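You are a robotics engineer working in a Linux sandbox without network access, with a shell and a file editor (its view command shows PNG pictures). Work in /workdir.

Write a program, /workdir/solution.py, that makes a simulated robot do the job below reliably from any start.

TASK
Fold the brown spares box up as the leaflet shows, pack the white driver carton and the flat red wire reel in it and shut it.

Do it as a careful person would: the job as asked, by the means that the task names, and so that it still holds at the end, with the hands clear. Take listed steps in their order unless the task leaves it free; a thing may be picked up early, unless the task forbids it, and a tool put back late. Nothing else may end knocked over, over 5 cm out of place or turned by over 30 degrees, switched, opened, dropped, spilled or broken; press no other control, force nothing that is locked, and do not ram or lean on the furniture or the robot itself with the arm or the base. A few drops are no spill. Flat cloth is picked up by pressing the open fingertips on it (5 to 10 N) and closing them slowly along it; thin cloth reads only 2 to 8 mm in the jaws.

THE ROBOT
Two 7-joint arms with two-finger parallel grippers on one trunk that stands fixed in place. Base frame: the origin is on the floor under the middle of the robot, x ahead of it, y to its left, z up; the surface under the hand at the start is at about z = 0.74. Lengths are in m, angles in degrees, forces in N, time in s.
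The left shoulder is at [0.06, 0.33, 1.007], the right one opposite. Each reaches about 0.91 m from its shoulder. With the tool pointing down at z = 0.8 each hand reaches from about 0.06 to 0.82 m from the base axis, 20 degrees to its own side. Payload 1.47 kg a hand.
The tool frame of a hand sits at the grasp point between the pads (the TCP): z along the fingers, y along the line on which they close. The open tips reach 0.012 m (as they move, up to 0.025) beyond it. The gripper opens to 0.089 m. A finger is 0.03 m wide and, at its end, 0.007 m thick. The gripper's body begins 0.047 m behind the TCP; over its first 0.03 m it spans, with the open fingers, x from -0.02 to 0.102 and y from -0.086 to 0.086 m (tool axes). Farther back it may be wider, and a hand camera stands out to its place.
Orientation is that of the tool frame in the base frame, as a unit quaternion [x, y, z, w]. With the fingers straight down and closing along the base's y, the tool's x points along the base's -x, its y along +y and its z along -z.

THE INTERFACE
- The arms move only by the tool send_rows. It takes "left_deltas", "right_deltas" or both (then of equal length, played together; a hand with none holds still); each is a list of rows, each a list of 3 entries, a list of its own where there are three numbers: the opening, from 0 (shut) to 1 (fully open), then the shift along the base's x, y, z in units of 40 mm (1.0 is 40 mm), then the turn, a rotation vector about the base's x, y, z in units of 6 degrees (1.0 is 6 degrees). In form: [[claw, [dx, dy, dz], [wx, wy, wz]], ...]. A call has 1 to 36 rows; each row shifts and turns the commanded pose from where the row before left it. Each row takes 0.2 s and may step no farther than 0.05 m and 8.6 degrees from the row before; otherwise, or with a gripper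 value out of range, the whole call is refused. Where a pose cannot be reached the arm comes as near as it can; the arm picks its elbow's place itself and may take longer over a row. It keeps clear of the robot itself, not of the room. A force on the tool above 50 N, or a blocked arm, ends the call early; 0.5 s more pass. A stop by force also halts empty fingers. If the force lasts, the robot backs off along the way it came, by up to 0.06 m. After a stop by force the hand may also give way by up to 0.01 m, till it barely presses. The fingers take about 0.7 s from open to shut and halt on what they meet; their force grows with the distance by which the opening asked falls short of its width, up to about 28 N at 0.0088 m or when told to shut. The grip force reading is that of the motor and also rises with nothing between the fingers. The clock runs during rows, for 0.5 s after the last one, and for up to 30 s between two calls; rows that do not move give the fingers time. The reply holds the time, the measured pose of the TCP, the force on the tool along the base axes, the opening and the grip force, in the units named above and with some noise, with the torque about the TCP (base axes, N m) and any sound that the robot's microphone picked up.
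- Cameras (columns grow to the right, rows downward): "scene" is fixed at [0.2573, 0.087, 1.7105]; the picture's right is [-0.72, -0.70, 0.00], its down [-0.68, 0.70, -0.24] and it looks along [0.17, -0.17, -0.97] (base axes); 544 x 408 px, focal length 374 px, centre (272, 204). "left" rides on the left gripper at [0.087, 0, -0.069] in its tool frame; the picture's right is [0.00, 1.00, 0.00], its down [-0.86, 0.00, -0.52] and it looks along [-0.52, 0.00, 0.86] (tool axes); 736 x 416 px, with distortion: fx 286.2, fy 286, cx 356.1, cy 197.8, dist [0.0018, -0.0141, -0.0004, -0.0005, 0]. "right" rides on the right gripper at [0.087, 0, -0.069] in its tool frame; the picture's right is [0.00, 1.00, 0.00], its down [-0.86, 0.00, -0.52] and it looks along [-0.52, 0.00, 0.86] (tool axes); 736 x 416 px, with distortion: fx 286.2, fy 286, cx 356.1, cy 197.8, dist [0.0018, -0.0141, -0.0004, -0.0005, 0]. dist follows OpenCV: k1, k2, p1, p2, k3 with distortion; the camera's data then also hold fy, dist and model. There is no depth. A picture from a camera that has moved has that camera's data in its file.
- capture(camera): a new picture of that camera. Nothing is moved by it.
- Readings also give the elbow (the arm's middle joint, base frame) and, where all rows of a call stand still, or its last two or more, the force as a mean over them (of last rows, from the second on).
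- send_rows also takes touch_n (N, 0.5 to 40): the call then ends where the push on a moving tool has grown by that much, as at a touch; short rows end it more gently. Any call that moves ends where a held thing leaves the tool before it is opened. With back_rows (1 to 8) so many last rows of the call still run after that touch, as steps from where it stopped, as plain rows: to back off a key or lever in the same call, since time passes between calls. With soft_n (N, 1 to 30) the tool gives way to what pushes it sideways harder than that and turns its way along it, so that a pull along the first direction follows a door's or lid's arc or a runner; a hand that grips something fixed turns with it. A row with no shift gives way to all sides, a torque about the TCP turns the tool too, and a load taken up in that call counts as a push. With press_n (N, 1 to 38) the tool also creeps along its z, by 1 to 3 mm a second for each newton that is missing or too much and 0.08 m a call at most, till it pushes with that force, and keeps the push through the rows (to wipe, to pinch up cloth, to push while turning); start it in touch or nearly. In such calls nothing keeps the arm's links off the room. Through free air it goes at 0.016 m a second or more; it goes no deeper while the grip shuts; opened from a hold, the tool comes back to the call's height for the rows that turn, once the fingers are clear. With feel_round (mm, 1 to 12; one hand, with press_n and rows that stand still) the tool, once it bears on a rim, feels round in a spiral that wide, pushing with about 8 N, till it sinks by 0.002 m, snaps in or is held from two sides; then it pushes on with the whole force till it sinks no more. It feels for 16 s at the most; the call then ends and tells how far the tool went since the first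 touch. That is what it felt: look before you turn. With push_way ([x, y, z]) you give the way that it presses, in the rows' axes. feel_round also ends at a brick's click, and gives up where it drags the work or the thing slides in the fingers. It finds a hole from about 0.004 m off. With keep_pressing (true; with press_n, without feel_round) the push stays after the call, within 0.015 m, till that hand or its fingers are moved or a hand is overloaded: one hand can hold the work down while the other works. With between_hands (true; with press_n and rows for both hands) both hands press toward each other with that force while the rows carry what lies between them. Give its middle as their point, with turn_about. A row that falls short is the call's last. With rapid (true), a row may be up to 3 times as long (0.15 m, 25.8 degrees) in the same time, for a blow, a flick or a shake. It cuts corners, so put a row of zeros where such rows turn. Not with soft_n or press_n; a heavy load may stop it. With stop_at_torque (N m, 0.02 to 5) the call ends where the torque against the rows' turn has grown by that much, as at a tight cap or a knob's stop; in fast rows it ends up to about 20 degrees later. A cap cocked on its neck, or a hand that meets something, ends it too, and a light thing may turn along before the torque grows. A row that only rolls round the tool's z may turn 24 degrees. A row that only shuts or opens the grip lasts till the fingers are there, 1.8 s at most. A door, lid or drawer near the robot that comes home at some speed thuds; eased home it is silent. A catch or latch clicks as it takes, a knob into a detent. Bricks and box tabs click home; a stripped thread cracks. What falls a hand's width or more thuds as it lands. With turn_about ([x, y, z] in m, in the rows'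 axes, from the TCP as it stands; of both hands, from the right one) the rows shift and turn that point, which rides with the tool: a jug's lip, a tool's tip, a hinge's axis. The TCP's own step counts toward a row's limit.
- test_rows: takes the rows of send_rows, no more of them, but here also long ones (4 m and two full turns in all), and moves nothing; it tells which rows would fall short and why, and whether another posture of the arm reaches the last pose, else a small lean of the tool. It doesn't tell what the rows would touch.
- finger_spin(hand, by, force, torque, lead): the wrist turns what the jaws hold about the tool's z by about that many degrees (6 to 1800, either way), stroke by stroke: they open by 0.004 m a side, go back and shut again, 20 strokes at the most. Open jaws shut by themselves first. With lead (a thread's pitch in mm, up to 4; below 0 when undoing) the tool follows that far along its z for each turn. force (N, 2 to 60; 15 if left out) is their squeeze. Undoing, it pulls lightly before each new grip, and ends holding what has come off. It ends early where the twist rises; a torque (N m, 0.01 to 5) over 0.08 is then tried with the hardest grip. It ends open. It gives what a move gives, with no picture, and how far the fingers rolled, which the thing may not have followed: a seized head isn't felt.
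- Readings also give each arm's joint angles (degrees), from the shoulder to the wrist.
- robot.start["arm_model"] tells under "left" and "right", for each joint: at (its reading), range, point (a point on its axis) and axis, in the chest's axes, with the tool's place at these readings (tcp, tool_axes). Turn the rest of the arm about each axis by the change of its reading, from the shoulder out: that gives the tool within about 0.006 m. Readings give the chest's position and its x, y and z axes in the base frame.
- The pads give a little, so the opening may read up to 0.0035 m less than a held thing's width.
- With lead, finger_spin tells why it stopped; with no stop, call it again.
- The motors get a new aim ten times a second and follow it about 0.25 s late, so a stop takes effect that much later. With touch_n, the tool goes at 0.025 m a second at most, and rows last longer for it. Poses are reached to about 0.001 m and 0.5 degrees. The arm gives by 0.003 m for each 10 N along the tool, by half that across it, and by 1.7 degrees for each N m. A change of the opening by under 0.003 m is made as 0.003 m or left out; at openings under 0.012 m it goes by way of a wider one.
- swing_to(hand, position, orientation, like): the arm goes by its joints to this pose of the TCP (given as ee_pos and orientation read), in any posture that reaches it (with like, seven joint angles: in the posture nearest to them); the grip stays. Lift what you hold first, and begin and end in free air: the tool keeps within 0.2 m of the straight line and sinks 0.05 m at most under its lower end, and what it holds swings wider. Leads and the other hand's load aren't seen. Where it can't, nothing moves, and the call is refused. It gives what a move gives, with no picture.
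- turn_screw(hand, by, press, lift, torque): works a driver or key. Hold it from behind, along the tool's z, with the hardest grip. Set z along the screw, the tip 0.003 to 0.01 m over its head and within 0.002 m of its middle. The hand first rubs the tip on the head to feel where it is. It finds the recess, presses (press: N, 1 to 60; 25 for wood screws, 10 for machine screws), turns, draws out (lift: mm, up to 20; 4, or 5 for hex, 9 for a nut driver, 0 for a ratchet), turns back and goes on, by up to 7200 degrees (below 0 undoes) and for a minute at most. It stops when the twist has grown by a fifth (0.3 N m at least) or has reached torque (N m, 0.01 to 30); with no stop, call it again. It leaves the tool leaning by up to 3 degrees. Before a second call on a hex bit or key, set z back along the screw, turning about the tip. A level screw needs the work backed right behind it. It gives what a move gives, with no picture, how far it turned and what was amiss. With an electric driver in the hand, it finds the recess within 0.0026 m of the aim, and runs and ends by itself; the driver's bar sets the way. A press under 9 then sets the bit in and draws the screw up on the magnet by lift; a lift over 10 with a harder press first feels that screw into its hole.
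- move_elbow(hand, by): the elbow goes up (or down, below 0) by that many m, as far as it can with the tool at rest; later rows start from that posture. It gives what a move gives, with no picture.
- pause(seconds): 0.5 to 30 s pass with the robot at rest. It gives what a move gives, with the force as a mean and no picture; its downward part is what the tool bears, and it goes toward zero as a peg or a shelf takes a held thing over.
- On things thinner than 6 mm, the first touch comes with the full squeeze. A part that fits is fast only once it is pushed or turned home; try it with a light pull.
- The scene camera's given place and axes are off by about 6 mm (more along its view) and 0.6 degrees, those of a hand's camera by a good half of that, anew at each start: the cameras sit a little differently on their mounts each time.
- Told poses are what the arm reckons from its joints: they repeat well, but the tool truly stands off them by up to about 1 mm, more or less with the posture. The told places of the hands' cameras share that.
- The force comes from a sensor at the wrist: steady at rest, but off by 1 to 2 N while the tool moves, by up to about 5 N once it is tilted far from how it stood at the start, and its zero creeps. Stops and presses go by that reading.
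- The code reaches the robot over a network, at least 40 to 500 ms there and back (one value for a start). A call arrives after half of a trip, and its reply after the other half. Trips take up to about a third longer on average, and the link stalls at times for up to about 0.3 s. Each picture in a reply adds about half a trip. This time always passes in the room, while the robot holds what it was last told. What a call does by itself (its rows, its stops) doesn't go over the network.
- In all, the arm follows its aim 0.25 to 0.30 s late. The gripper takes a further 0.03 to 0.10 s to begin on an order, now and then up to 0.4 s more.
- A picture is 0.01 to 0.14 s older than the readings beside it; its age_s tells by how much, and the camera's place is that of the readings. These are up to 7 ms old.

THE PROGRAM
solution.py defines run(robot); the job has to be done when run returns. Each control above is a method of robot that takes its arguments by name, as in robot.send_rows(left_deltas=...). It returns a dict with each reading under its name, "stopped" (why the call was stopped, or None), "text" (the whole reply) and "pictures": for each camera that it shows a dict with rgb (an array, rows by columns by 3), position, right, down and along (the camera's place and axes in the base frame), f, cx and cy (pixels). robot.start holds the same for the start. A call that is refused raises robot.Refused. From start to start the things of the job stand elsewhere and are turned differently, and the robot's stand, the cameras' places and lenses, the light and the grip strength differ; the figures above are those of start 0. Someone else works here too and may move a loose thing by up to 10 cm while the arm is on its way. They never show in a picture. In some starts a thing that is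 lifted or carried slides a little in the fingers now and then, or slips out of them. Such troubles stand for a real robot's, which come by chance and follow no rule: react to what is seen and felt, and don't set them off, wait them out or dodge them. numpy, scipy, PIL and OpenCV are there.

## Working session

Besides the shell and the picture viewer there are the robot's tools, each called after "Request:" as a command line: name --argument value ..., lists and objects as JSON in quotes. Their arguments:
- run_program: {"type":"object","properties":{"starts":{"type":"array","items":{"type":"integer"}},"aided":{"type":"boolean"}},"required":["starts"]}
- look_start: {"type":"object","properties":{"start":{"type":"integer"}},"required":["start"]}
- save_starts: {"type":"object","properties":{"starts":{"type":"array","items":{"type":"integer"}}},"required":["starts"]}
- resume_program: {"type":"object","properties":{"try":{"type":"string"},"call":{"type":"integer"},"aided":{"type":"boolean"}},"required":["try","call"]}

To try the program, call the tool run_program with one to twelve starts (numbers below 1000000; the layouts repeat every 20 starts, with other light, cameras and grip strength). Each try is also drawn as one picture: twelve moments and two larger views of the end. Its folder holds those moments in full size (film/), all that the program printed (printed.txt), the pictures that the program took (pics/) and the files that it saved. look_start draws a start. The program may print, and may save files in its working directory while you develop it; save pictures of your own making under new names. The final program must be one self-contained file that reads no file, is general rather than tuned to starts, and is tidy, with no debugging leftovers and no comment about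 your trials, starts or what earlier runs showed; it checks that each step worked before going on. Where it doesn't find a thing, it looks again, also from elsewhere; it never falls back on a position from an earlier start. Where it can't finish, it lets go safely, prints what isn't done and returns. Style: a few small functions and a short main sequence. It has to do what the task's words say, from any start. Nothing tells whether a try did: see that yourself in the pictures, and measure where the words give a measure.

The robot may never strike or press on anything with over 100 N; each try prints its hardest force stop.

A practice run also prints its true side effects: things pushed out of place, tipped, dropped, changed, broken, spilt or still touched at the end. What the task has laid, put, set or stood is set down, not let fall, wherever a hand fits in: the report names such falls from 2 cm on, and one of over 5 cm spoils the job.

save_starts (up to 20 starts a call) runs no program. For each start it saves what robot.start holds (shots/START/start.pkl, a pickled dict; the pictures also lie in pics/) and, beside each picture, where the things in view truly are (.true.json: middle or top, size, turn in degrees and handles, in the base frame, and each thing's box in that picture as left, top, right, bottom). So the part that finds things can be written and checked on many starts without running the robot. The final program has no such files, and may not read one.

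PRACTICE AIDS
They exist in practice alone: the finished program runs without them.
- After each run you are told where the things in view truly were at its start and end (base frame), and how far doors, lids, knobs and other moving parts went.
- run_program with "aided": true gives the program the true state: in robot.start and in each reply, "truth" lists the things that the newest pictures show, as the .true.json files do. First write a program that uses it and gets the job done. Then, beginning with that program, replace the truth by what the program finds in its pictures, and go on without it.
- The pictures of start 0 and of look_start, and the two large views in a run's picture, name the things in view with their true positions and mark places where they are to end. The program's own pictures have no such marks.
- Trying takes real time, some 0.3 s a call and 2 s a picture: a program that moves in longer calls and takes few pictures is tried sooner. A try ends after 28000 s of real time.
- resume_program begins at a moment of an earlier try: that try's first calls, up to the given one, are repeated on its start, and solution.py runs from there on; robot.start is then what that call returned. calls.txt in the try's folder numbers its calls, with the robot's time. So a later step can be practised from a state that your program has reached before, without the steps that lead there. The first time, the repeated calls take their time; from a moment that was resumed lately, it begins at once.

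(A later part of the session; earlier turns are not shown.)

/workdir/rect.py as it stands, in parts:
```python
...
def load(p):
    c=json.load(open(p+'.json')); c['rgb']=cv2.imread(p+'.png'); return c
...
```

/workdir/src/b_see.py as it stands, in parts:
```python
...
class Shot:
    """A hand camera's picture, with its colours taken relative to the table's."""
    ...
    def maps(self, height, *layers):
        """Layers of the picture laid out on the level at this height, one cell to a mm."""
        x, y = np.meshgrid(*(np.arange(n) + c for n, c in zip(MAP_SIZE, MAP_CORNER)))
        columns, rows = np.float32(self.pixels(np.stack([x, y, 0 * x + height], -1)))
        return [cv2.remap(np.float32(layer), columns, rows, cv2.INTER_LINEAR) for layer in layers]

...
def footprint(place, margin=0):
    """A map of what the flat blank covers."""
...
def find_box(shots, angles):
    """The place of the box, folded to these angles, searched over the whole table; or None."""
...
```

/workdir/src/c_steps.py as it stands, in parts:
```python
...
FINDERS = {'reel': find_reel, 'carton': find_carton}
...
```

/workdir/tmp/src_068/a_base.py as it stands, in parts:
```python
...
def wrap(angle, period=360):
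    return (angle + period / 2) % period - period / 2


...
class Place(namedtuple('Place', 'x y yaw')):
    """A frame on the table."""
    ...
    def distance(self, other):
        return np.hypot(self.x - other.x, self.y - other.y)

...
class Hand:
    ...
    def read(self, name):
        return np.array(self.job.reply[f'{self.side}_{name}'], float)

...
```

```bash
cd /workdir && cat > tmp/t12.py <<'E'
import sys,glob,pickle,json,cv2,numpy as np
from multiprocessing import Pool
exec(''.join(open(f'/workdir/src/{f}.py').read() for f in ('a_base','b_see','c_steps')))
cv2.setNumThreads(1)
def one(i):
    S=pickle.load(open(f'/workdir/shots/{i}/start.pkl','rb')); t={}; seen={}
    for c in ('scene','left','right'):
        d=json.load(open(f'/workdir/shots/{i}/pics/000_{c}.true.json')); d=d if isinstance(d,list) else d.get('things',d)
        seen[c]={x['name'] for x in d}
        for x in d: t[x['name']]=x
    b=t['brown spares box']; box=Place(b['centre'][0]*1000,b['centre'][1]*1000,wrap(b['yaw']-180)); out=f'{i}'
    shots=[]
    for c in ('left','right'):
        sh=Shot(S['pictures'][c],np.zeros(6)); shots.append(sh)
        card,light,tint=sh.maps(2,sh.card,sh.light,sh.red+sh.yellow); inside=cv2.erode(footprint(box),np.ones((15,15)))>0
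        inside&=light>3.5; ring=(footprint(box,30)>0)&~(footprint(box,10)>0)&(light>3.5)
        if inside.sum()>4000 and ring.sum()>2000:
            out+=f" | {c[0]} card {np.median(card[inside]):.2f} tint {np.median(tint[inside]):.2f} tab {np.median(card[ring]):.2f} L {np.exp(np.median(light[inside])):3.0f}/{np.exp(np.median(light[ring])):3.0f}"
        else: out+=f" | {c[0]} -"+' '*37
    f=find_box(shots,{})
    out+=f" box {f.distance(box):.0f}/{wrap(f.yaw-box.yaw):.0f}" if f else ' box None'
    for n,k in (('reel','flat red wire reel'),('carton','white driver carton')):
        p=FINDERS[n](shots[0]); tr=Place(t[k]['centre'][0]*1000,t[k]['centre'][1]*1000,0) if k in t else None
        out+=f" {n[0]} "+(f"{p.distance(tr):.0f}" if p and tr else 'MISS' if k in seen['left'] else '-')
    return out
if __name__=='__main__':
    with Pool(2) as P:
        for o in P.map(one,[*range(3000,3020),*range(4000,4020)]): print(o)
E
OMP_NUM_THREADS=1 python3 tmp/t12.py
```

```text
3000 | l card 1.00 tint 0.47 tab 0.00 L 136/167 | r card 1.00 tint 0.48 tab 0.00 L 139/171 box 4/-0 r 4 c MISS
3001 | l card 1.00 tint 0.48 tab 0.00 L 127/152 | r card 1.00 tint 0.48 tab 0.00 L 164/199 box 1/0 r 2 c 2
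3002 | l card 1.00 tint 0.48 tab 0.00 L 145/180 | r card 1.00 tint 0.49 tab 0.00 L 106/125 box 4/-0 r 2 c MISS
3003 | l card 1.00 tint 0.48 tab 0.00 L 119/158 | r card 1.00 tint 0.46 tab 0.00 L 138/167 box 39/41 r 2 c MISS
3004 | l card 1.00 tint 0.49 tab 0.00 L 139/162 | r card 1.00 tint 0.49 tab 0.00 L 127/150 box 4/-0 r 4 c MISS
3005 | l card 1.00 tint 0.47 tab 0.00 L 160/196 | r card 1.00 tint 0.48 tab 0.00 L 137/164 box 1/0 r 7 c MISS
3006 | l card 1.00 tint 0.49 tab 0.00 L 136/160 | r card 1.00 tint 0.48 tab 0.00 L 129/146 box 9/0 r 4 c MISS
3007 | l card 1.00 tint 0.49 tab 0.00 L 115/149 | r card 1.00 tint 0.49 tab 0.00 L 130/168 box 4/-1 r 1 c MISS
3008 | l card 1.00 tint 0.47 tab 0.00 L 131/157 | r card 1.00 tint 0.47 tab 0.00 L 137/164 box 6/0 r 2 c MISS
3009 | l card 1.00 tint 0.48 tab 0.00 L 134/169 | r card 1.00 tint 0.47 tab 0.00 L 152/176 box 2/-1 r 4 c 3
3010 | l card 1.00 tint 0.46 tab 0.00 L 159/192 | r card 1.00 tint 0.45 tab 0.00 L 147/170 box 6/0 r 1 c 2
3011 | l card 1.00 tint 0.48 tab 0.00 L 145/174 | r card 1.00 tint 0.47 tab 0.00 L 146/163 box None r 6 c MISS
3012 | l card 1.00 tint 0.49 tab 0.00 L 124/158 | r card 1.00 tint 0.48 tab 0.00 L 135/168 box 4/-0 r 4 c 5
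3013 | l card 1.00 tint 0.50 tab 0.00 L 134/169 | r card 1.00 tint 0.50 tab 0.00 L  94/113 box 3/1 r 6 c MISS
3014 | l card 1.00 tint 0.48 tab 0.00 L 122/167 | r card 1.00 tint 0.49 tab 0.00 L 124/155 box 1/1 r 4 c 5
3015 | l card 1.00 tint 0.47 tab 0.00 L 119/146 | r card 1.00 tint 0.47 tab 0.00 L 136/156 box 2/0 r 3 c MISS
3016 | l card 1.00 tint 0.49 tab 0.00 L 144/167 | r card 1.00 tint 0.49 tab 0.00 L 129/169 box 0/0 r 5 c MISS
3017 | l card 1.00 tint 0.48 tab 0.00 L 137/179 | r card 1.00 tint 0.49 tab 0.00 L 132/168 box 2/-0 r 0 c 1
3018 | l card 1.00 tint 0.51 tab 0.00 L 107/140 | r card 1.00 tint 0.49 tab 0.00 L 117/154 box 3/0 r 1 c 1
3019 | l card 1.00 tint 0.49 tab 0.00 L 119/149 | r card 1.00 tint 0.47 tab 0.00 L 143/158 box 2/0 r 7 c 4
4000 | l card 1.00 tint 0.48 tab 0.00 L 144/178 | r card 1.00 tint 0.46 tab 0.00 L 152/168 box 4/-0 r 4 c 2
4001 | l card 1.00 tint 0.49 tab 0.00 L 137/162 | r card 1.00 tint 0.48 tab 0.00 L 153/182 box 3/0 r 4 c 4
4002 | l card 1.00 tint 0.50 tab 0.00 L  97/131 | r card 1.00 tint 0.49 tab 0.00 L 118/146 box 2/-1 r 1 c 1
4003 | l card 1.00 tint 0.48 tab 0.00 L 112/151 | r card 1.00 tint 0.48 tab 0.00 L 122/144 box 3/0 r 4 c MISS
4004 | l card 1.00 tint 0.50 tab 0.00 L 125/158 | r card 1.00 tint 0.49 tab 0.00 L 145/181 box 9/-0 r 8 c 7
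4005 | l card 1.00 tint 0.49 tab 0.00 L 134/159 | r card 1.00 tint 0.47 tab 0.00 L 134/159 box None r 2 c MISS
4006 | l card 1.00 tint 0.48 tab 0.00 L 149/170 | r card 1.00 tint 0.47 tab 0.00 L 148/166 box None r 3 c MISS
4007 | l card 1.00 tint 0.48 tab 0.00 L 142/180 | r card 1.00 tint 0.47 tab 0.00 L 135/166 box 5/-0 r 2 c MISS
4008 | l card 1.00 tint 0.49 tab 0.00 L 121/144 | r card 1.00 tint 0.49 tab 0.00 L 121/147 box 2/0 r 1 c 3
4009 | l card 1.00 tint 0.48 tab 0.00 L 114/139 | r card 1.00 tint 0.46 tab 0.00 L 143/166 box 1/-0 r 4 c 4
4010 | l card 1.00 tint 0.49 tab 0.00 L 130/167 | r card 1.00 tint 0.49 tab 0.00 L 122/149 box 3/-0 r 5 c 4
4011 | l card 1.00 tint 0.48 tab 0.00 L 132/167 | r card 1.00 tint 0.48 tab 0.00 L 145/172 box 3/-1 r 5 c MISS
4012 | l card 1.00 tint 0.47 tab 0.00 L 145/185 | r card 1.00 tint 0.46 tab 0.00 L 151/185 box 7/-0 r 6 c 6
4013 | l card 1.00 tint 0.48 tab 0.00 L 133/162 | r card 1.00 tint 0.47 tab 0.00 L 151/179 box 7/1 r 6 c MISS
4014 | l card 1.00 tint 0.49 tab 0.00 L 111/136 | r card 1.00 tint 0.49 tab 0.00 L 108/132 box 3/0 r 7 c 41
4015 | l card 1.00 tint 0.48 tab 0.00 L 122/145 | r card 1.00 tint 0.48 tab 0.00 L 126/136 box None r 6 c MISS
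4016 | l card 1.00 tint 0.49 tab 0.00 L 130/162 | r card 1.00 tint 0.47 tab 0.00 L 132/149 box 4/1 r 4 c MISS
4017 | l card 1.00 tint 0.49 tab 0.00 L 100/133 | r card 1.00 tint 0.49 tab 0.00 L 110/136 box 4/-1 r 2 c 4
4018 | l -                                      | r card 1.00 tint 0.48 tab 0.00 L 122/150 box 1/0 r MISS c MISS
4019 | l card 1.00 tint 0.49 tab 0.00 L 124/157 | r card 1.00 tint 0.47 tab 0.00 L 141/167 box 5/-0 r 1 c 3
```

```bash
cd /workdir && python3 - <<'E'
import cv2,json,numpy as np
tiles=[]
for i in (3000,3002,3003,3004,3005,3006,3007,3008,3011,3013,3015,3016,4003,4005,4006,4007,4011,4013,4014,4015,4016,4018,4017,3018):
    d=json.load(open(f'shots/{i}/pics/000_left.true.json')); d=d if isinstance(d,list) else d.get('things',d)
    t=[x for x in d if 'carton' in x['name']][0]; k=[k for k in t if 'box' in k][0]; l,tp,r,b=t[k]
    im=cv2.copyMakeBorder(cv2.imread(f'shots/{i}/pics/000_left.png'),80,80,80,80,cv2.BORDER_CONSTANT); cx,cy=int((l+r)/2)+80,int((tp+b)/2)+80
    c=im[cy-75:cy+75,cx-80:cx+80].copy(); cv2.putText(c,str(i),(2,14),0,0.5,(0,255,255),1); tiles.append(c)
cv2.imwrite('tmp/m.png',np.vstack([np.hstack(tiles[k:k+6]) for k in range(0,24,6)]))
E
```

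```text
Traceback (most recent call last):
  File "<stdin>", line 7, in <module>
cv2.error: OpenCV(4.12.0) :-1: error: (-5:Bad argument) in function 'putText'
> Overload resolution failed:
>  - Layout of the output array img is incompatible with cv::Mat
>  - Expected Ptr<cv::UMat> for argument 'img'
```

View /workdir/tmp/m.png

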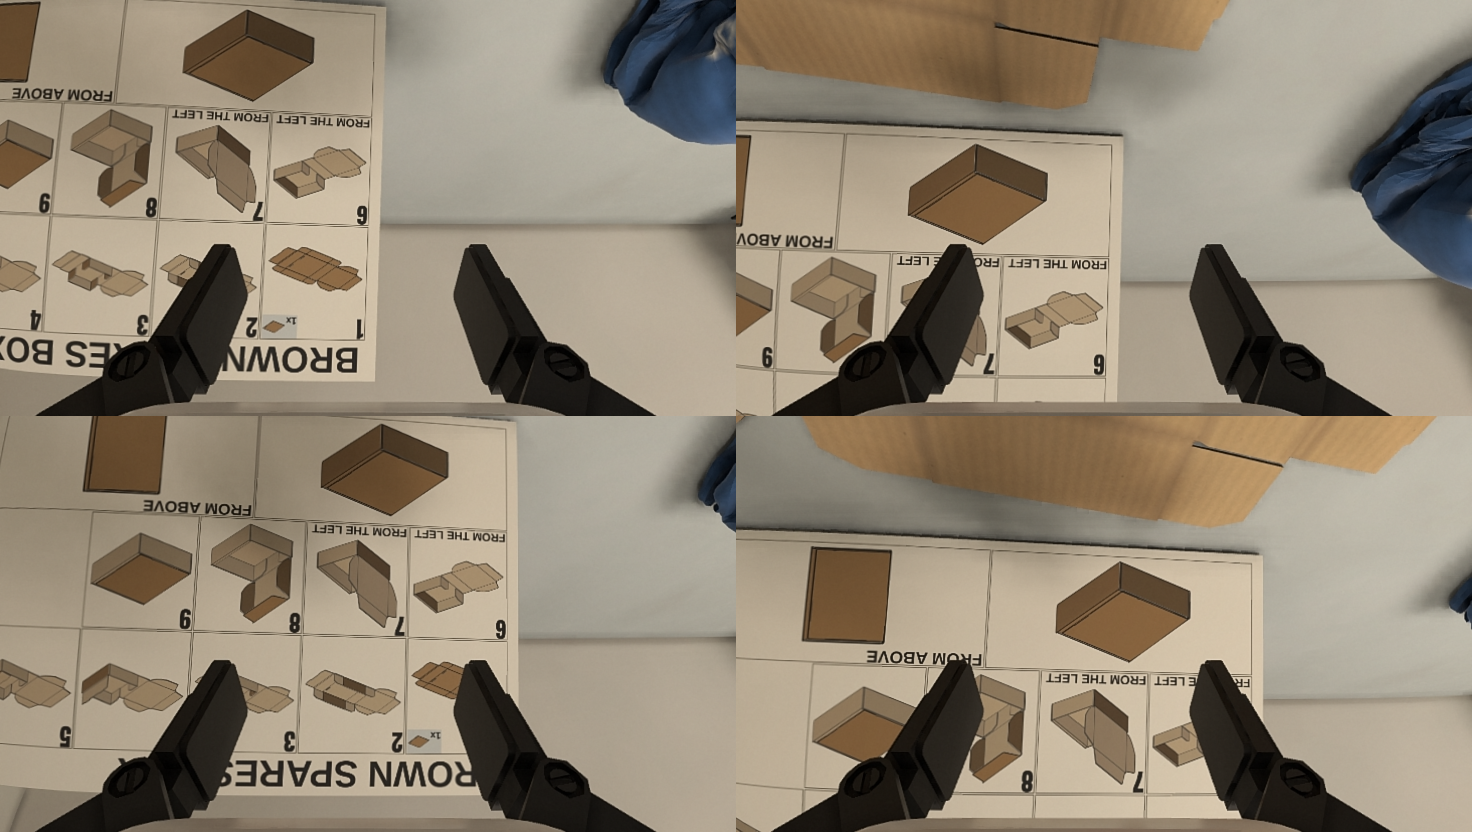

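```bash
cd /workdir && wc -l src/*.py && cat src/a_base.py
```

```text
  214 src/a_base.py
  272 src/b_see.py
  653 src/c_steps.py
   79 src/dbg.py
 1218 total
"""Fold the spares box, pack the driver carton and the wire reel in it, and shut it.

Lengths are in mm, angles in degrees, forces in N; heights count from the table.
In the box's own frame the origin is the middle of its floor, x runs from the near side
to the far side and y from the lid to the front wall.
"""
from collections import namedtuple

import cv2
import numpy as np
from scipy.ndimage import map_coordinates
from scipy.optimize import minimize
from scipy.spatial.transform import Rotation

TABLE_Z = 740
OPEN = 88.7
UP = np.array([0, 0, 1.0])

Pose = namedtuple('Pose', 'tcp axes gap')


class Trouble(Exception):
    """A step did not work."""


# ---------------------------------------------------------------- geometry

def vec(*parts):
    return np.array(parts, float)


def sin(angle):
    return np.sin(np.radians(angle))


def cos(angle):
    return np.cos(np.radians(angle))


def wrap(angle, period=360):
    return (angle + period / 2) % period - period / 2


def rotation(vector):
    return Rotation.from_rotvec(vector, degrees=True)


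def tool(heading, lean=0, side=90):
    """Fingers down, the camera towards `heading`, the wrist leaning towards `side`."""
    upright = rotation(heading * UP) * rotation([180, 0, 0])
    return rotation(lean * vec(-sin(side), cos(side), 0)) * upright


def tip_reach(gap):
    """How far the fingertips stand out beyond the TCP."""
    return np.sqrt(55 ** 2 - (gap / 2 - 9) ** 2) - 30


class Place(namedtuple('Place', 'x y yaw')):
    """A frame on the table."""

    def way(self, direction):
        return rotation(self.yaw * UP).apply(direction)

    def point(self, local):
        return self.way(local) + [self.x, self.y, 0]

    def local(self, point):
        return rotation(-self.yaw * UP).apply(point - vec(self.x, self.y, 0))

    def child(self, x, y, yaw=0):
        return Place(*self.point([x, y, 0])[:2], self.yaw + yaw)

    def distance(self, other):
        return np.hypot(self.x - other.x, self.y - other.y)

    def tips(self, point, axes, gap=0, corner=(0, 0)):
        """The pose that has the fingertips' middle, or a `corner` off it, at this point."""
        axes = rotation(self.yaw * UP) * axes
        return Pose(self.point(point) - axes.apply([*corner, tip_reach(gap)]), axes, gap)


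BASE = Place(0, 0, 0)


# ---------------------------------------------------------------- hands

class Hand:
    def __init__(self, job, side):
        self.job, self.side = job, side
        self.sign = 1 if side == 'left' else -1
        self.gap = min(self.opening(), OPEN)
        self.mount = np.zeros(6)
        self.commanded, self.pressing = None, False

    def read(self, name):
        return np.array(self.job.reply[f'{self.side}_{name}'], float)

    def opening(self):
        return 1000 * float(self.read('opening'))

    def pose(self):
        tcp = 1000 * self.read('ee_pos') - TABLE_Z * UP
        return Pose(tcp, Rotation.from_quat(self.read('orientation')), self.gap)

    def tip(self, corner=(0, 0)):
        tcp, axes, _ = self.pose()
        return tcp + axes.apply([*corner, tip_reach(self.opening())])

    def loaded(self):
        return np.linalg.norm(self.read('ft_force')) > 2

    def aim(self, shift=(0, 0, 0), gap=None):
        """The commanded pose, from which the arm gives way under load, plus a shift."""
        tcp, axes, _ = self.commanded or self.pose()
        if self.loaded() and not self.commanded:
            tcp = tcp - axes.apply(axes.inv().apply(self.read('ft_force')) * [0.15, 0.15, 0.33])
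        return Pose(tcp + shift, axes, self.gap if gap is None else gap)

    def path(self, poses, step, turn):
        path = [self.aim()]
        for goal in poses:
            start = path[-1]
            shift = goal.tcp - start.tcp
            swing = (goal.axes * start.axes.inv()).as_rotvec(degrees=True)
            count = 1 + int(max(np.linalg.norm(shift) / step, np.linalg.norm(swing) / turn))
            path += [Pose(start.tcp + k * shift, rotation(k * swing) * start.axes,
                          start.gap + k * (goal.gap - start.gap))
                     for k in np.arange(1, count + 1) / count]
        return path

    def send(self, path, options):
        rows = [[float(np.clip(b.gap / OPEN, 0, 1)), ((b.tcp - a.tcp) / 40).tolist(),
                 ((b.axes * a.axes.inv()).as_rotvec(degrees=True) / 6).tolist()]
                for a, b in zip(path, path[1:])]
        releases = self.loaded() and path[-1].gap > path[0].gap
        reply = self.job.call('send_rows', **{self.side + '_deltas': rows}, **options)
        stop, self.gap = reply['stopped'] or '', path[-1].gap
        self.pressing = 'keep_pressing' in options and not stop
        known = not stop and 'press_n' not in options
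        self.commanded = path[-1] if known and (releases or self.loaded()) else None
        if 'blocked' in stop or 'limit' in stop and 'touch_n' not in options:
            raise Trouble(f'the {self.side} arm ran into something')
        if not stop and 'out of reach' in reply['text']:
            if np.linalg.norm(self.pose().tcp - path[-1].tcp) > 12:
                raise Trouble(f'the {self.side} arm cannot reach its place')
        return stop

    def go(self, *poses, step=30, turn=8, still=0, **options):
        """Move through the poses; returns why the move ended early, or ''."""
        path = self.path(poses, step, turn)
        path += path[-1:] * still
        while len(path) > 1:
            stop = self.send(path[:37], options)
            if 'held thing left' in stop:
                here = self.pose().tcp
                reached = np.argmin([np.linalg.norm(pose.tcp - here) for pose in path[1:37]])
                path = self.path(path[1 + reached:], step, turn)
            elif stop:
                return stop
            else:
                path = path[36:]
        return ''

    def shape(self, *poses, **options):
        """Move through the poses, settling at each."""
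        for pose in poses:
            self.go(pose, **options)

    def feel(self, pose, force=4, step=1.2):
        """Creep to the pose; true if something is touched on the way."""
        return 'force' in self.go(pose, step=step, touch_n=force)

    def lower(self, pose):
        """Creep to a pose that should be free."""
        if self.feel(pose, 10, step=3):
            raise Trouble(f'the {self.side} hand met something on its way down')

    def push(self, force, way, *poses, **options):
        self.go(*poses or [self.aim()], press_n=force, push_way=list(map(float, way)), **options)

    def grip(self, gap):
        self.go(self.aim(gap=gap), still=4)
        return self.opening()

    def rise(self, height=110):
        tcp, axes, gap = self.pose()
        lift = max(height - self.tip()[2], 0)
        self.shape(*(Pose(tcp + z * UP, axes, gap) for z in sorted({min(lift, 15), lift})))

    def swing(self, pose):
        """Go by the joints, into the posture with the elbow up."""
        wrist = pose.tcp - 250 * pose.axes.apply(UP)
        ahead, inward = wrist[0] - 60, 330 - self.sign * wrist[1]
        bearing, reach = np.degrees(np.arctan2(inward, ahead)), np.hypot(ahead, inward)
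        x, y, _ = pose.axes.apply([1, 0, 0])
        like = [bearing, np.interp(reach, [200, 700], [-45, 60]), 0,
                np.interp(reach, [200, 700], [165, 40]), 0, 70,
                wrap(bearing + self.sign * np.degrees(np.arctan2(y, x)))]
        self.commanded = None
        self.job.call('swing_to', hand=self.side, like=list(map(float, like)),
                      position=((pose.tcp + TABLE_Z * UP) / 1000).tolist(),
                      orientation=pose.axes.as_quat().tolist())

    def tuck_elbow(self):
        """Bring the elbow up, away from the wall."""
        if abs(self.read('elbow')[1]) > 0.36:
            self.job.call('move_elbow', hand=self.side, by=0.1)

    def shot(self):
        self.go(self.aim())
        return Shot(self.job.call('capture', camera=self.side)['pictures'][self.side], self.mount)
```

```bash
cd /workdir && cat src/b_see.py
```

```text
# ---------------------------------------------------------------- the blank

def strip(half, y0, y1):
    return [(-half, y0), (half, y0), (half, y1), (-half, y1)]


def blank_panels():
    """Each panel's parent, hinge on the flat blank (heading outward) and outline."""
    tabs = [(x * s, y) for s in (1, -1)
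            for x, y in ((88.5, 190.5), (69, 190.5), (66, 193.5), (35, 193.5), (32, 190.5))[::s]]
    panels = {
        'floor': (None, Place(0, -76.5, 90), strip(91.5, -76.5, 76.5)),
        'front wall': ('floor', Place(0, 76.5, 90), strip(93, 76.5, 131.5)),
        'wall top': ('front wall', Place(0, 131.5, 90), strip(88.5, 131.5, 138.2)),
        'inner wall': ('wall top', Place(0, 138.2, 90), [(-88.5, 138.2), (88.5, 138.2), *tabs]),
        'back wall': (None, Place(0, -76.5, -90), strip(93, -76.5, -131.5)),
        'lid': ('back wall', Place(0, -131.5, -90), strip(87, -131.5, -275)),
        'flap': ('lid', Place(0, -275, -90), [(-82, -275), (82, -275), (70, -321), (-70, -321)])}
    side = vec((91.5, -73), (146.5, -73), (146.5, 73), (91.5, 73))
    ear = vec((94.5, 73), (144.5, 73), (144.5, 113), (134.5, 132.7), (94.5, 132.7))
    wing = vec((87, -138.5), (97, -140), (106, -146.5), (118, -159.5), (126, -171.5),
               (134.5, -190), (134.5, -250), (87, -268))
    for name, s, heading in (('near', -1, 180), ('far', 1, 0)):
        panels[f'{name} side'] = ('floor', Place(91.5 * s, 20, heading), side * (s, 1))
        panels[f'{name} wing'] = ('lid', Place(87 * s, -210, heading), wing * (s, 1))
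        for end, t in (('front', 1), ('back', -1)):
            panels[f'{name} {end} ear'] = (f'{name} side', Place(0, 73 * t, 90 * t), ear * (s, t))
    return panels


PANELS = blank_panels()


def outlines(place, angles):
    """Points all round each panel of a box at this place, with its creases at these angles."""
    rings = []
    for name, (_, _, corners) in PANELS.items():
        closed = vec(*corners, corners[0])
        along = np.linspace(0, len(corners), 121)
        ring = np.c_[(*(np.interp(along, range(len(closed)), c) for c in closed.T), 0 * along)]
        while name:
            parent, hinge, _ = PANELS[name]
            if name in angles:
                pivot = hinge.point([0, 0, 0])
                ring = rotation(hinge.way([0, -angles[name], 0])).apply(ring - pivot) + pivot
            name = parent
        rings.append(ring + 2 * UP)
    return place.point(np.vstack(rings)).reshape(len(rings), -1, 3)


# ---------------------------------------------------------------- seeing

MAP_CORNER = vec(100, -750)
MAP_SIZE = (750, 1450)
CARD_TINT = 0.48


def blur(image, sigma):
    return cv2.GaussianBlur(image, (0, 0), sigma)


def cells(points):
    """Column and row of table points in a map."""
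    return np.round(points[..., :2] - MAP_CORNER).astype(np.int32)


class Shot:
    """A hand camera's picture, with its colours taken relative to the table's."""

    def __init__(self, picture, mount):
        self.picture, self.mount, self.slopes = picture, mount, {}
        logs = np.log(blur(np.float32(picture['rgb']), 0.7) + 4)
        self.light = logs[..., 1]
        red, yellow = logs[..., 0] - self.light, self.light - logs[..., 2]
        lit = self.light > 4.2
        counts = [np.mean(abs((red + yellow)[lit] - t) < 0.05) for t in np.arange(-0.5, 1, 0.02)]
        pairs = np.multiply(counts[:50], np.add(counts[24:74], 0.01))
        table = lit & (abs(red + yellow + 0.5 - 0.02 * np.argmax(pairs)) < 0.05)
        self.red, self.yellow = red - np.median(red[table]), yellow - np.median(yellow[table])
        self.card = np.clip((self.red + self.yellow) / CARD_TINT * 1.5 - 0.25, 0, 1)
        self.card *= (abs(self.red - 0.7 * self.yellow) < 0.25) & (self.light > 3.5)

    def pixels(self, points):
        camera = self.picture
        axes = rotation(self.mount[3:]).as_matrix() @ [camera[k] for k in ('right', 'down', 'along')]
        seen = (points + TABLE_Z * UP - 1000 * np.array(camera['position'])) @ axes.T + self.mount[:3]
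        x, y = (np.clip(seen[..., k] / np.maximum(seen[..., 2], 1), -1.7, 1.7) for k in (0, 1))
        k1, k2, p1, p2, k3 = camera.get('dist', np.zeros(5))
        r = x * x + y * y
        gain = 1 + r * (k1 + r * (k2 + r * k3))
        x, y = (x * gain + 2 * p1 * x * y + p2 * (r + 2 * x * x),
                y * gain + 2 * p2 * x * y + p1 * (r + 2 * y * y))
        return (camera['f'] * x + camera['cx'] - 0.5,
                camera.get('fy', camera['f']) * y + camera['cy'] - 0.5)

    def maps(self, height, *layers):
        """Layers of the picture laid out on the level at this height, one cell to a mm."""
        x, y = np.meshgrid(*(np.arange(n) + c for n, c in zip(MAP_SIZE, MAP_CORNER)))
        columns, rows = np.float32(self.pixels(np.stack([x, y, 0 * x + height], -1)))
        return [cv2.remap(np.float32(layer), columns, rows, cv2.INTER_LINEAR) for layer in layers]

    def segments(self, rings):
        """The outlines in the picture: their pieces' middles and outward normals."""
        x, y = self.pixels(rings)
        dx, dy = np.diff(x), np.diff(y)
        x, y = x[:, :-1] + dx / 2, y[:, :-1] + dy / 2
        sense = np.sign((x * dy - y * dx).sum(1, keepdims=True))
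        return np.array([y, x]), sense * np.array([-dx, dy])

    def rim(self, rings):
        """Which pieces of the outlines have no other panel just outside them."""
        covered = np.zeros(self.card.shape, np.uint8)
        for ring in np.stack(self.pixels(rings), -1):
            cv2.fillPoly(covered, [np.int32(16 * ring)], 1, shift=4)
        middles, normals = self.segments(rings)
        outside = middles + 2.5 * normals / (np.hypot(*normals) + 1e-9)
        return map_coordinates(covered, outside, order=0) == 0

    def match(self, rings, rim, sigma=1.5):
        """How many pixels of the rim lie on a border between card and background."""
        if sigma not in self.slopes:
            self.slopes[sigma] = np.gradient(blur(self.card, sigma) * sigma * -2.5)
        middles, normals = (part[:, rim] for part in self.segments(rings))
        return sum(map_coordinates(slope, middles, order=1, output=float) @ normal
                   for slope, normal in zip(self.slopes[sigma], normals))


def climb(score, count):
    """The nearest top of a score, from zero, first on blurred and then on sharp pictures."""
    best = np.zeros(count)
    for sigma in (8, 3, 1.5):
        best = minimize(lambda x: -score(x, sigma) / 100, best, method='L-BFGS-B',
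                        bounds=[(x - 3 * sigma, x + 3 * sigma) for x in best],
                        options={'eps': 0.02, 'ftol': 1e-5}).x
    return best


def fit_box(shots, guess, angles, loose=()):
    """The box's place and its loose panels' angles, found from a guess, and how well they match."""
    loose = [name for name in loose if angles.get(name)]
    rims = [shot.rim(outlines(guess, angles)) for shot in shots]

    def moved(x):
        leans = {name: angles[name] + lean for name, lean in zip(loose, x[3:])}
        return guess.child(x[0], x[1], x[2] / 3), {**angles, **leans}

    def score(x, sigma=1.5):
        rings = outlines(*moved(x))
        return sum(shot.match(rings, rim, sigma) for shot, rim in zip(shots, rims)) - 0.05 * x[3:] @ x[3:]
    best = climb(score, 3 + len(loose))
    return *moved(best), score(best)


def fit_angle(shot, place, angles, name):
    """A crease's angle; where the picture does not tell, the expected one."""
    def score(angle):
        rings = outlines(place, {**angles, name: angle})
        return shot.match(rings, shot.rim(rings)) - 0.15 * abs(angle - angles[name])
    return max(np.arange(-6, 125, 1.5), key=score)


def fit_mount(shots, place):
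    """Correct a camera's seat on the hand so that its views of the flat blank agree."""
    mount, rims = shots[0].mount, [shot.rim(outlines(place, {})) for shot in shots]

    def score(x, sigma):
        mount[:] = x[3:] * [1, 1, 2, 0.1, 0.1, 0.1]
        rings = outlines(place.child(x[0], x[1], x[2] / 3), {})
        return sum(shot.match(rings, rim, sigma) for shot, rim in zip(shots, rims)) - 0.3 * x[3:] @ x[3:]
    best = climb(score, 9)
    score(best, 1.5)
    return place.child(best[0], best[1], best[2] / 3)


def footprint(place, margin=0):
    """A map of what the flat blank covers."""
    mask = np.zeros(MAP_SIZE[::-1], np.uint8)
    for ring in cells(outlines(place, {})):
        cv2.fillPoly(mask, [ring], 1)
        cv2.polylines(mask, [ring], True, 1, 2 * margin + 1)
    return mask


def disc(place, radius):
    """A map of the table within this radius of a place."""
    rows, columns = np.ogrid[:MAP_SIZE[1], :MAP_SIZE[0]]
    column, row = cells(vec(*place))
    return np.hypot(columns - column, rows - row) < radius


def find_box(shots, angles):
    """The place of the box, folded to these angles, searched over the whole table; or None."""
    card = np.max([shot.maps(3, shot.card)[0] for shot in shots], 0)
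    card = np.pad(blur(card, 2)[::5, ::5], 68) - np.float32(0.5)
    found = []
    for yaw in range(-180, 180, 5):
        shape = np.zeros((137, 137), np.float32)
        for ring in outlines(Place(340, 340, yaw), angles):
            cv2.fillPoly(shape, [np.int32(ring[:, :2] / 5 + 0.5)], 1)
        _, top, _, cell = cv2.minMaxLoc(cv2.matchTemplate(card, shape, cv2.TM_CCORR))
        found.append((2 * top / shape.sum(), Place(*MAP_CORNER + 5 * vec(*cell), yaw)))
    fits = [fit_box(shots, place, angles) for share, place in sorted(found)[-3:] if share > 0.5]
    return max(fits, key=lambda fit: fit[2])[0] if fits else None


def patches(mask, least, most):
    """Outlines of the mask's patches with an area in this range, largest first."""
    mask = cv2.morphologyEx(np.uint8(mask), cv2.MORPH_CLOSE, np.ones((3, 3)))
    found = cv2.findContours(mask, cv2.RETR_EXTERNAL, cv2.CHAIN_APPROX_NONE)[0]
    found = [c for c in found if least < cv2.contourArea(cv2.convexHull(c)) < most]
    return sorted(found, key=cv2.contourArea, reverse=True)


def find_reel(shot):
    """The reel's place, by the red disc on its top, or None."""
    red, = shot.maps(17, np.where(shot.light > 2.5, shot.red - shot.yellow, 0))
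    for patch in patches(red > 0.55, 1100, 3200):
        filled = cv2.fillPoly(np.zeros(red.shape, np.uint8), [patch], 1)
        _, radius, _, cell = cv2.minMaxLoc(cv2.distanceTransform(filled, cv2.DIST_L2, 0))
        if 18 < radius < 28:
            return Place(*MAP_CORNER + cell, 0)
    return None


def find_carton(shot):
    """The carton's place, by the green stripe along one long edge of its top, or None."""
    green, light = shot.maps(17, np.where(shot.light > 3.5, -shot.red, 0), shot.light)
    for patch in patches(green > 0.2, 800, 1900):
        cell, (length, width), yaw = cv2.minAreaRect(patch)
        if width > length:
            length, width, yaw = width, length, yaw + 90
        if 70 < length < 90 and 10 < width < 22:
            stripe = Place(*MAP_CORNER + cell, wrap(yaw, 180))
            beside = [cells(stripe.point([(x, s * y, 0) for x in range(-36, 37, 2) for y in (11, 14)]))
                      for s in (1, -1)]
            one, other = (np.median(map_coordinates(light, c.T[::-1], order=0)) for c in beside)
            return stripe.child(0, 18.3 if one > other else -18.3)
    return None


def clutter(shots):
    """A map of where no picture shows bare table."""
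    bare = []
    for shot in shots:
        rough = np.hypot(*np.gradient(blur(shot.light, 1))) > 0.025
        plain = ~rough & (np.hypot(blur(shot.red, 2), blur(shot.yellow, 2)) < 0.15) & (shot.light > 4)
        bare.append(cv2.erode(shot.maps(0, plain)[0], np.ones((9, 9))))
    return np.max(bare, 0) < 0.5


def walled(blocked):
    """The map, also blocked behind each obstacle and in front of the table's edge."""
    near, far = cells(vec((300, 0), (500, 0)))[:, 0]
    blocked = cv2.morphologyEx(np.uint8(blocked), cv2.MORPH_CLOSE, np.ones((25, 1)))
    for part in (blocked[:, near::-1], blocked[:, far:]):
        part[:] = np.maximum.accumulate(part, 1)
    return blocked > 0


def best_spot(blocked, shape, room, wish, region):
    """Where in the region the shape's points have this much room, nearest to the wish."""
    outside, inside = (cv2.distanceTransform(np.uint8(m), cv2.DIST_L2, 5) for m in (~blocked, blocked))
    free = outside - inside

    def merit(place):
        column, row = cells(shape + place[:2]).T
        least = map_coordinates(free, [row, column], order=0).min()
        return min(least, room) - 0.05 * place.distance(wish)
    (x0, x1), (y0, y1) = region
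    return max((Place(x, y, 0) for x in np.arange(x0, x1, 4) for y in np.arange(y0, y1, 4)), key=merit)
```

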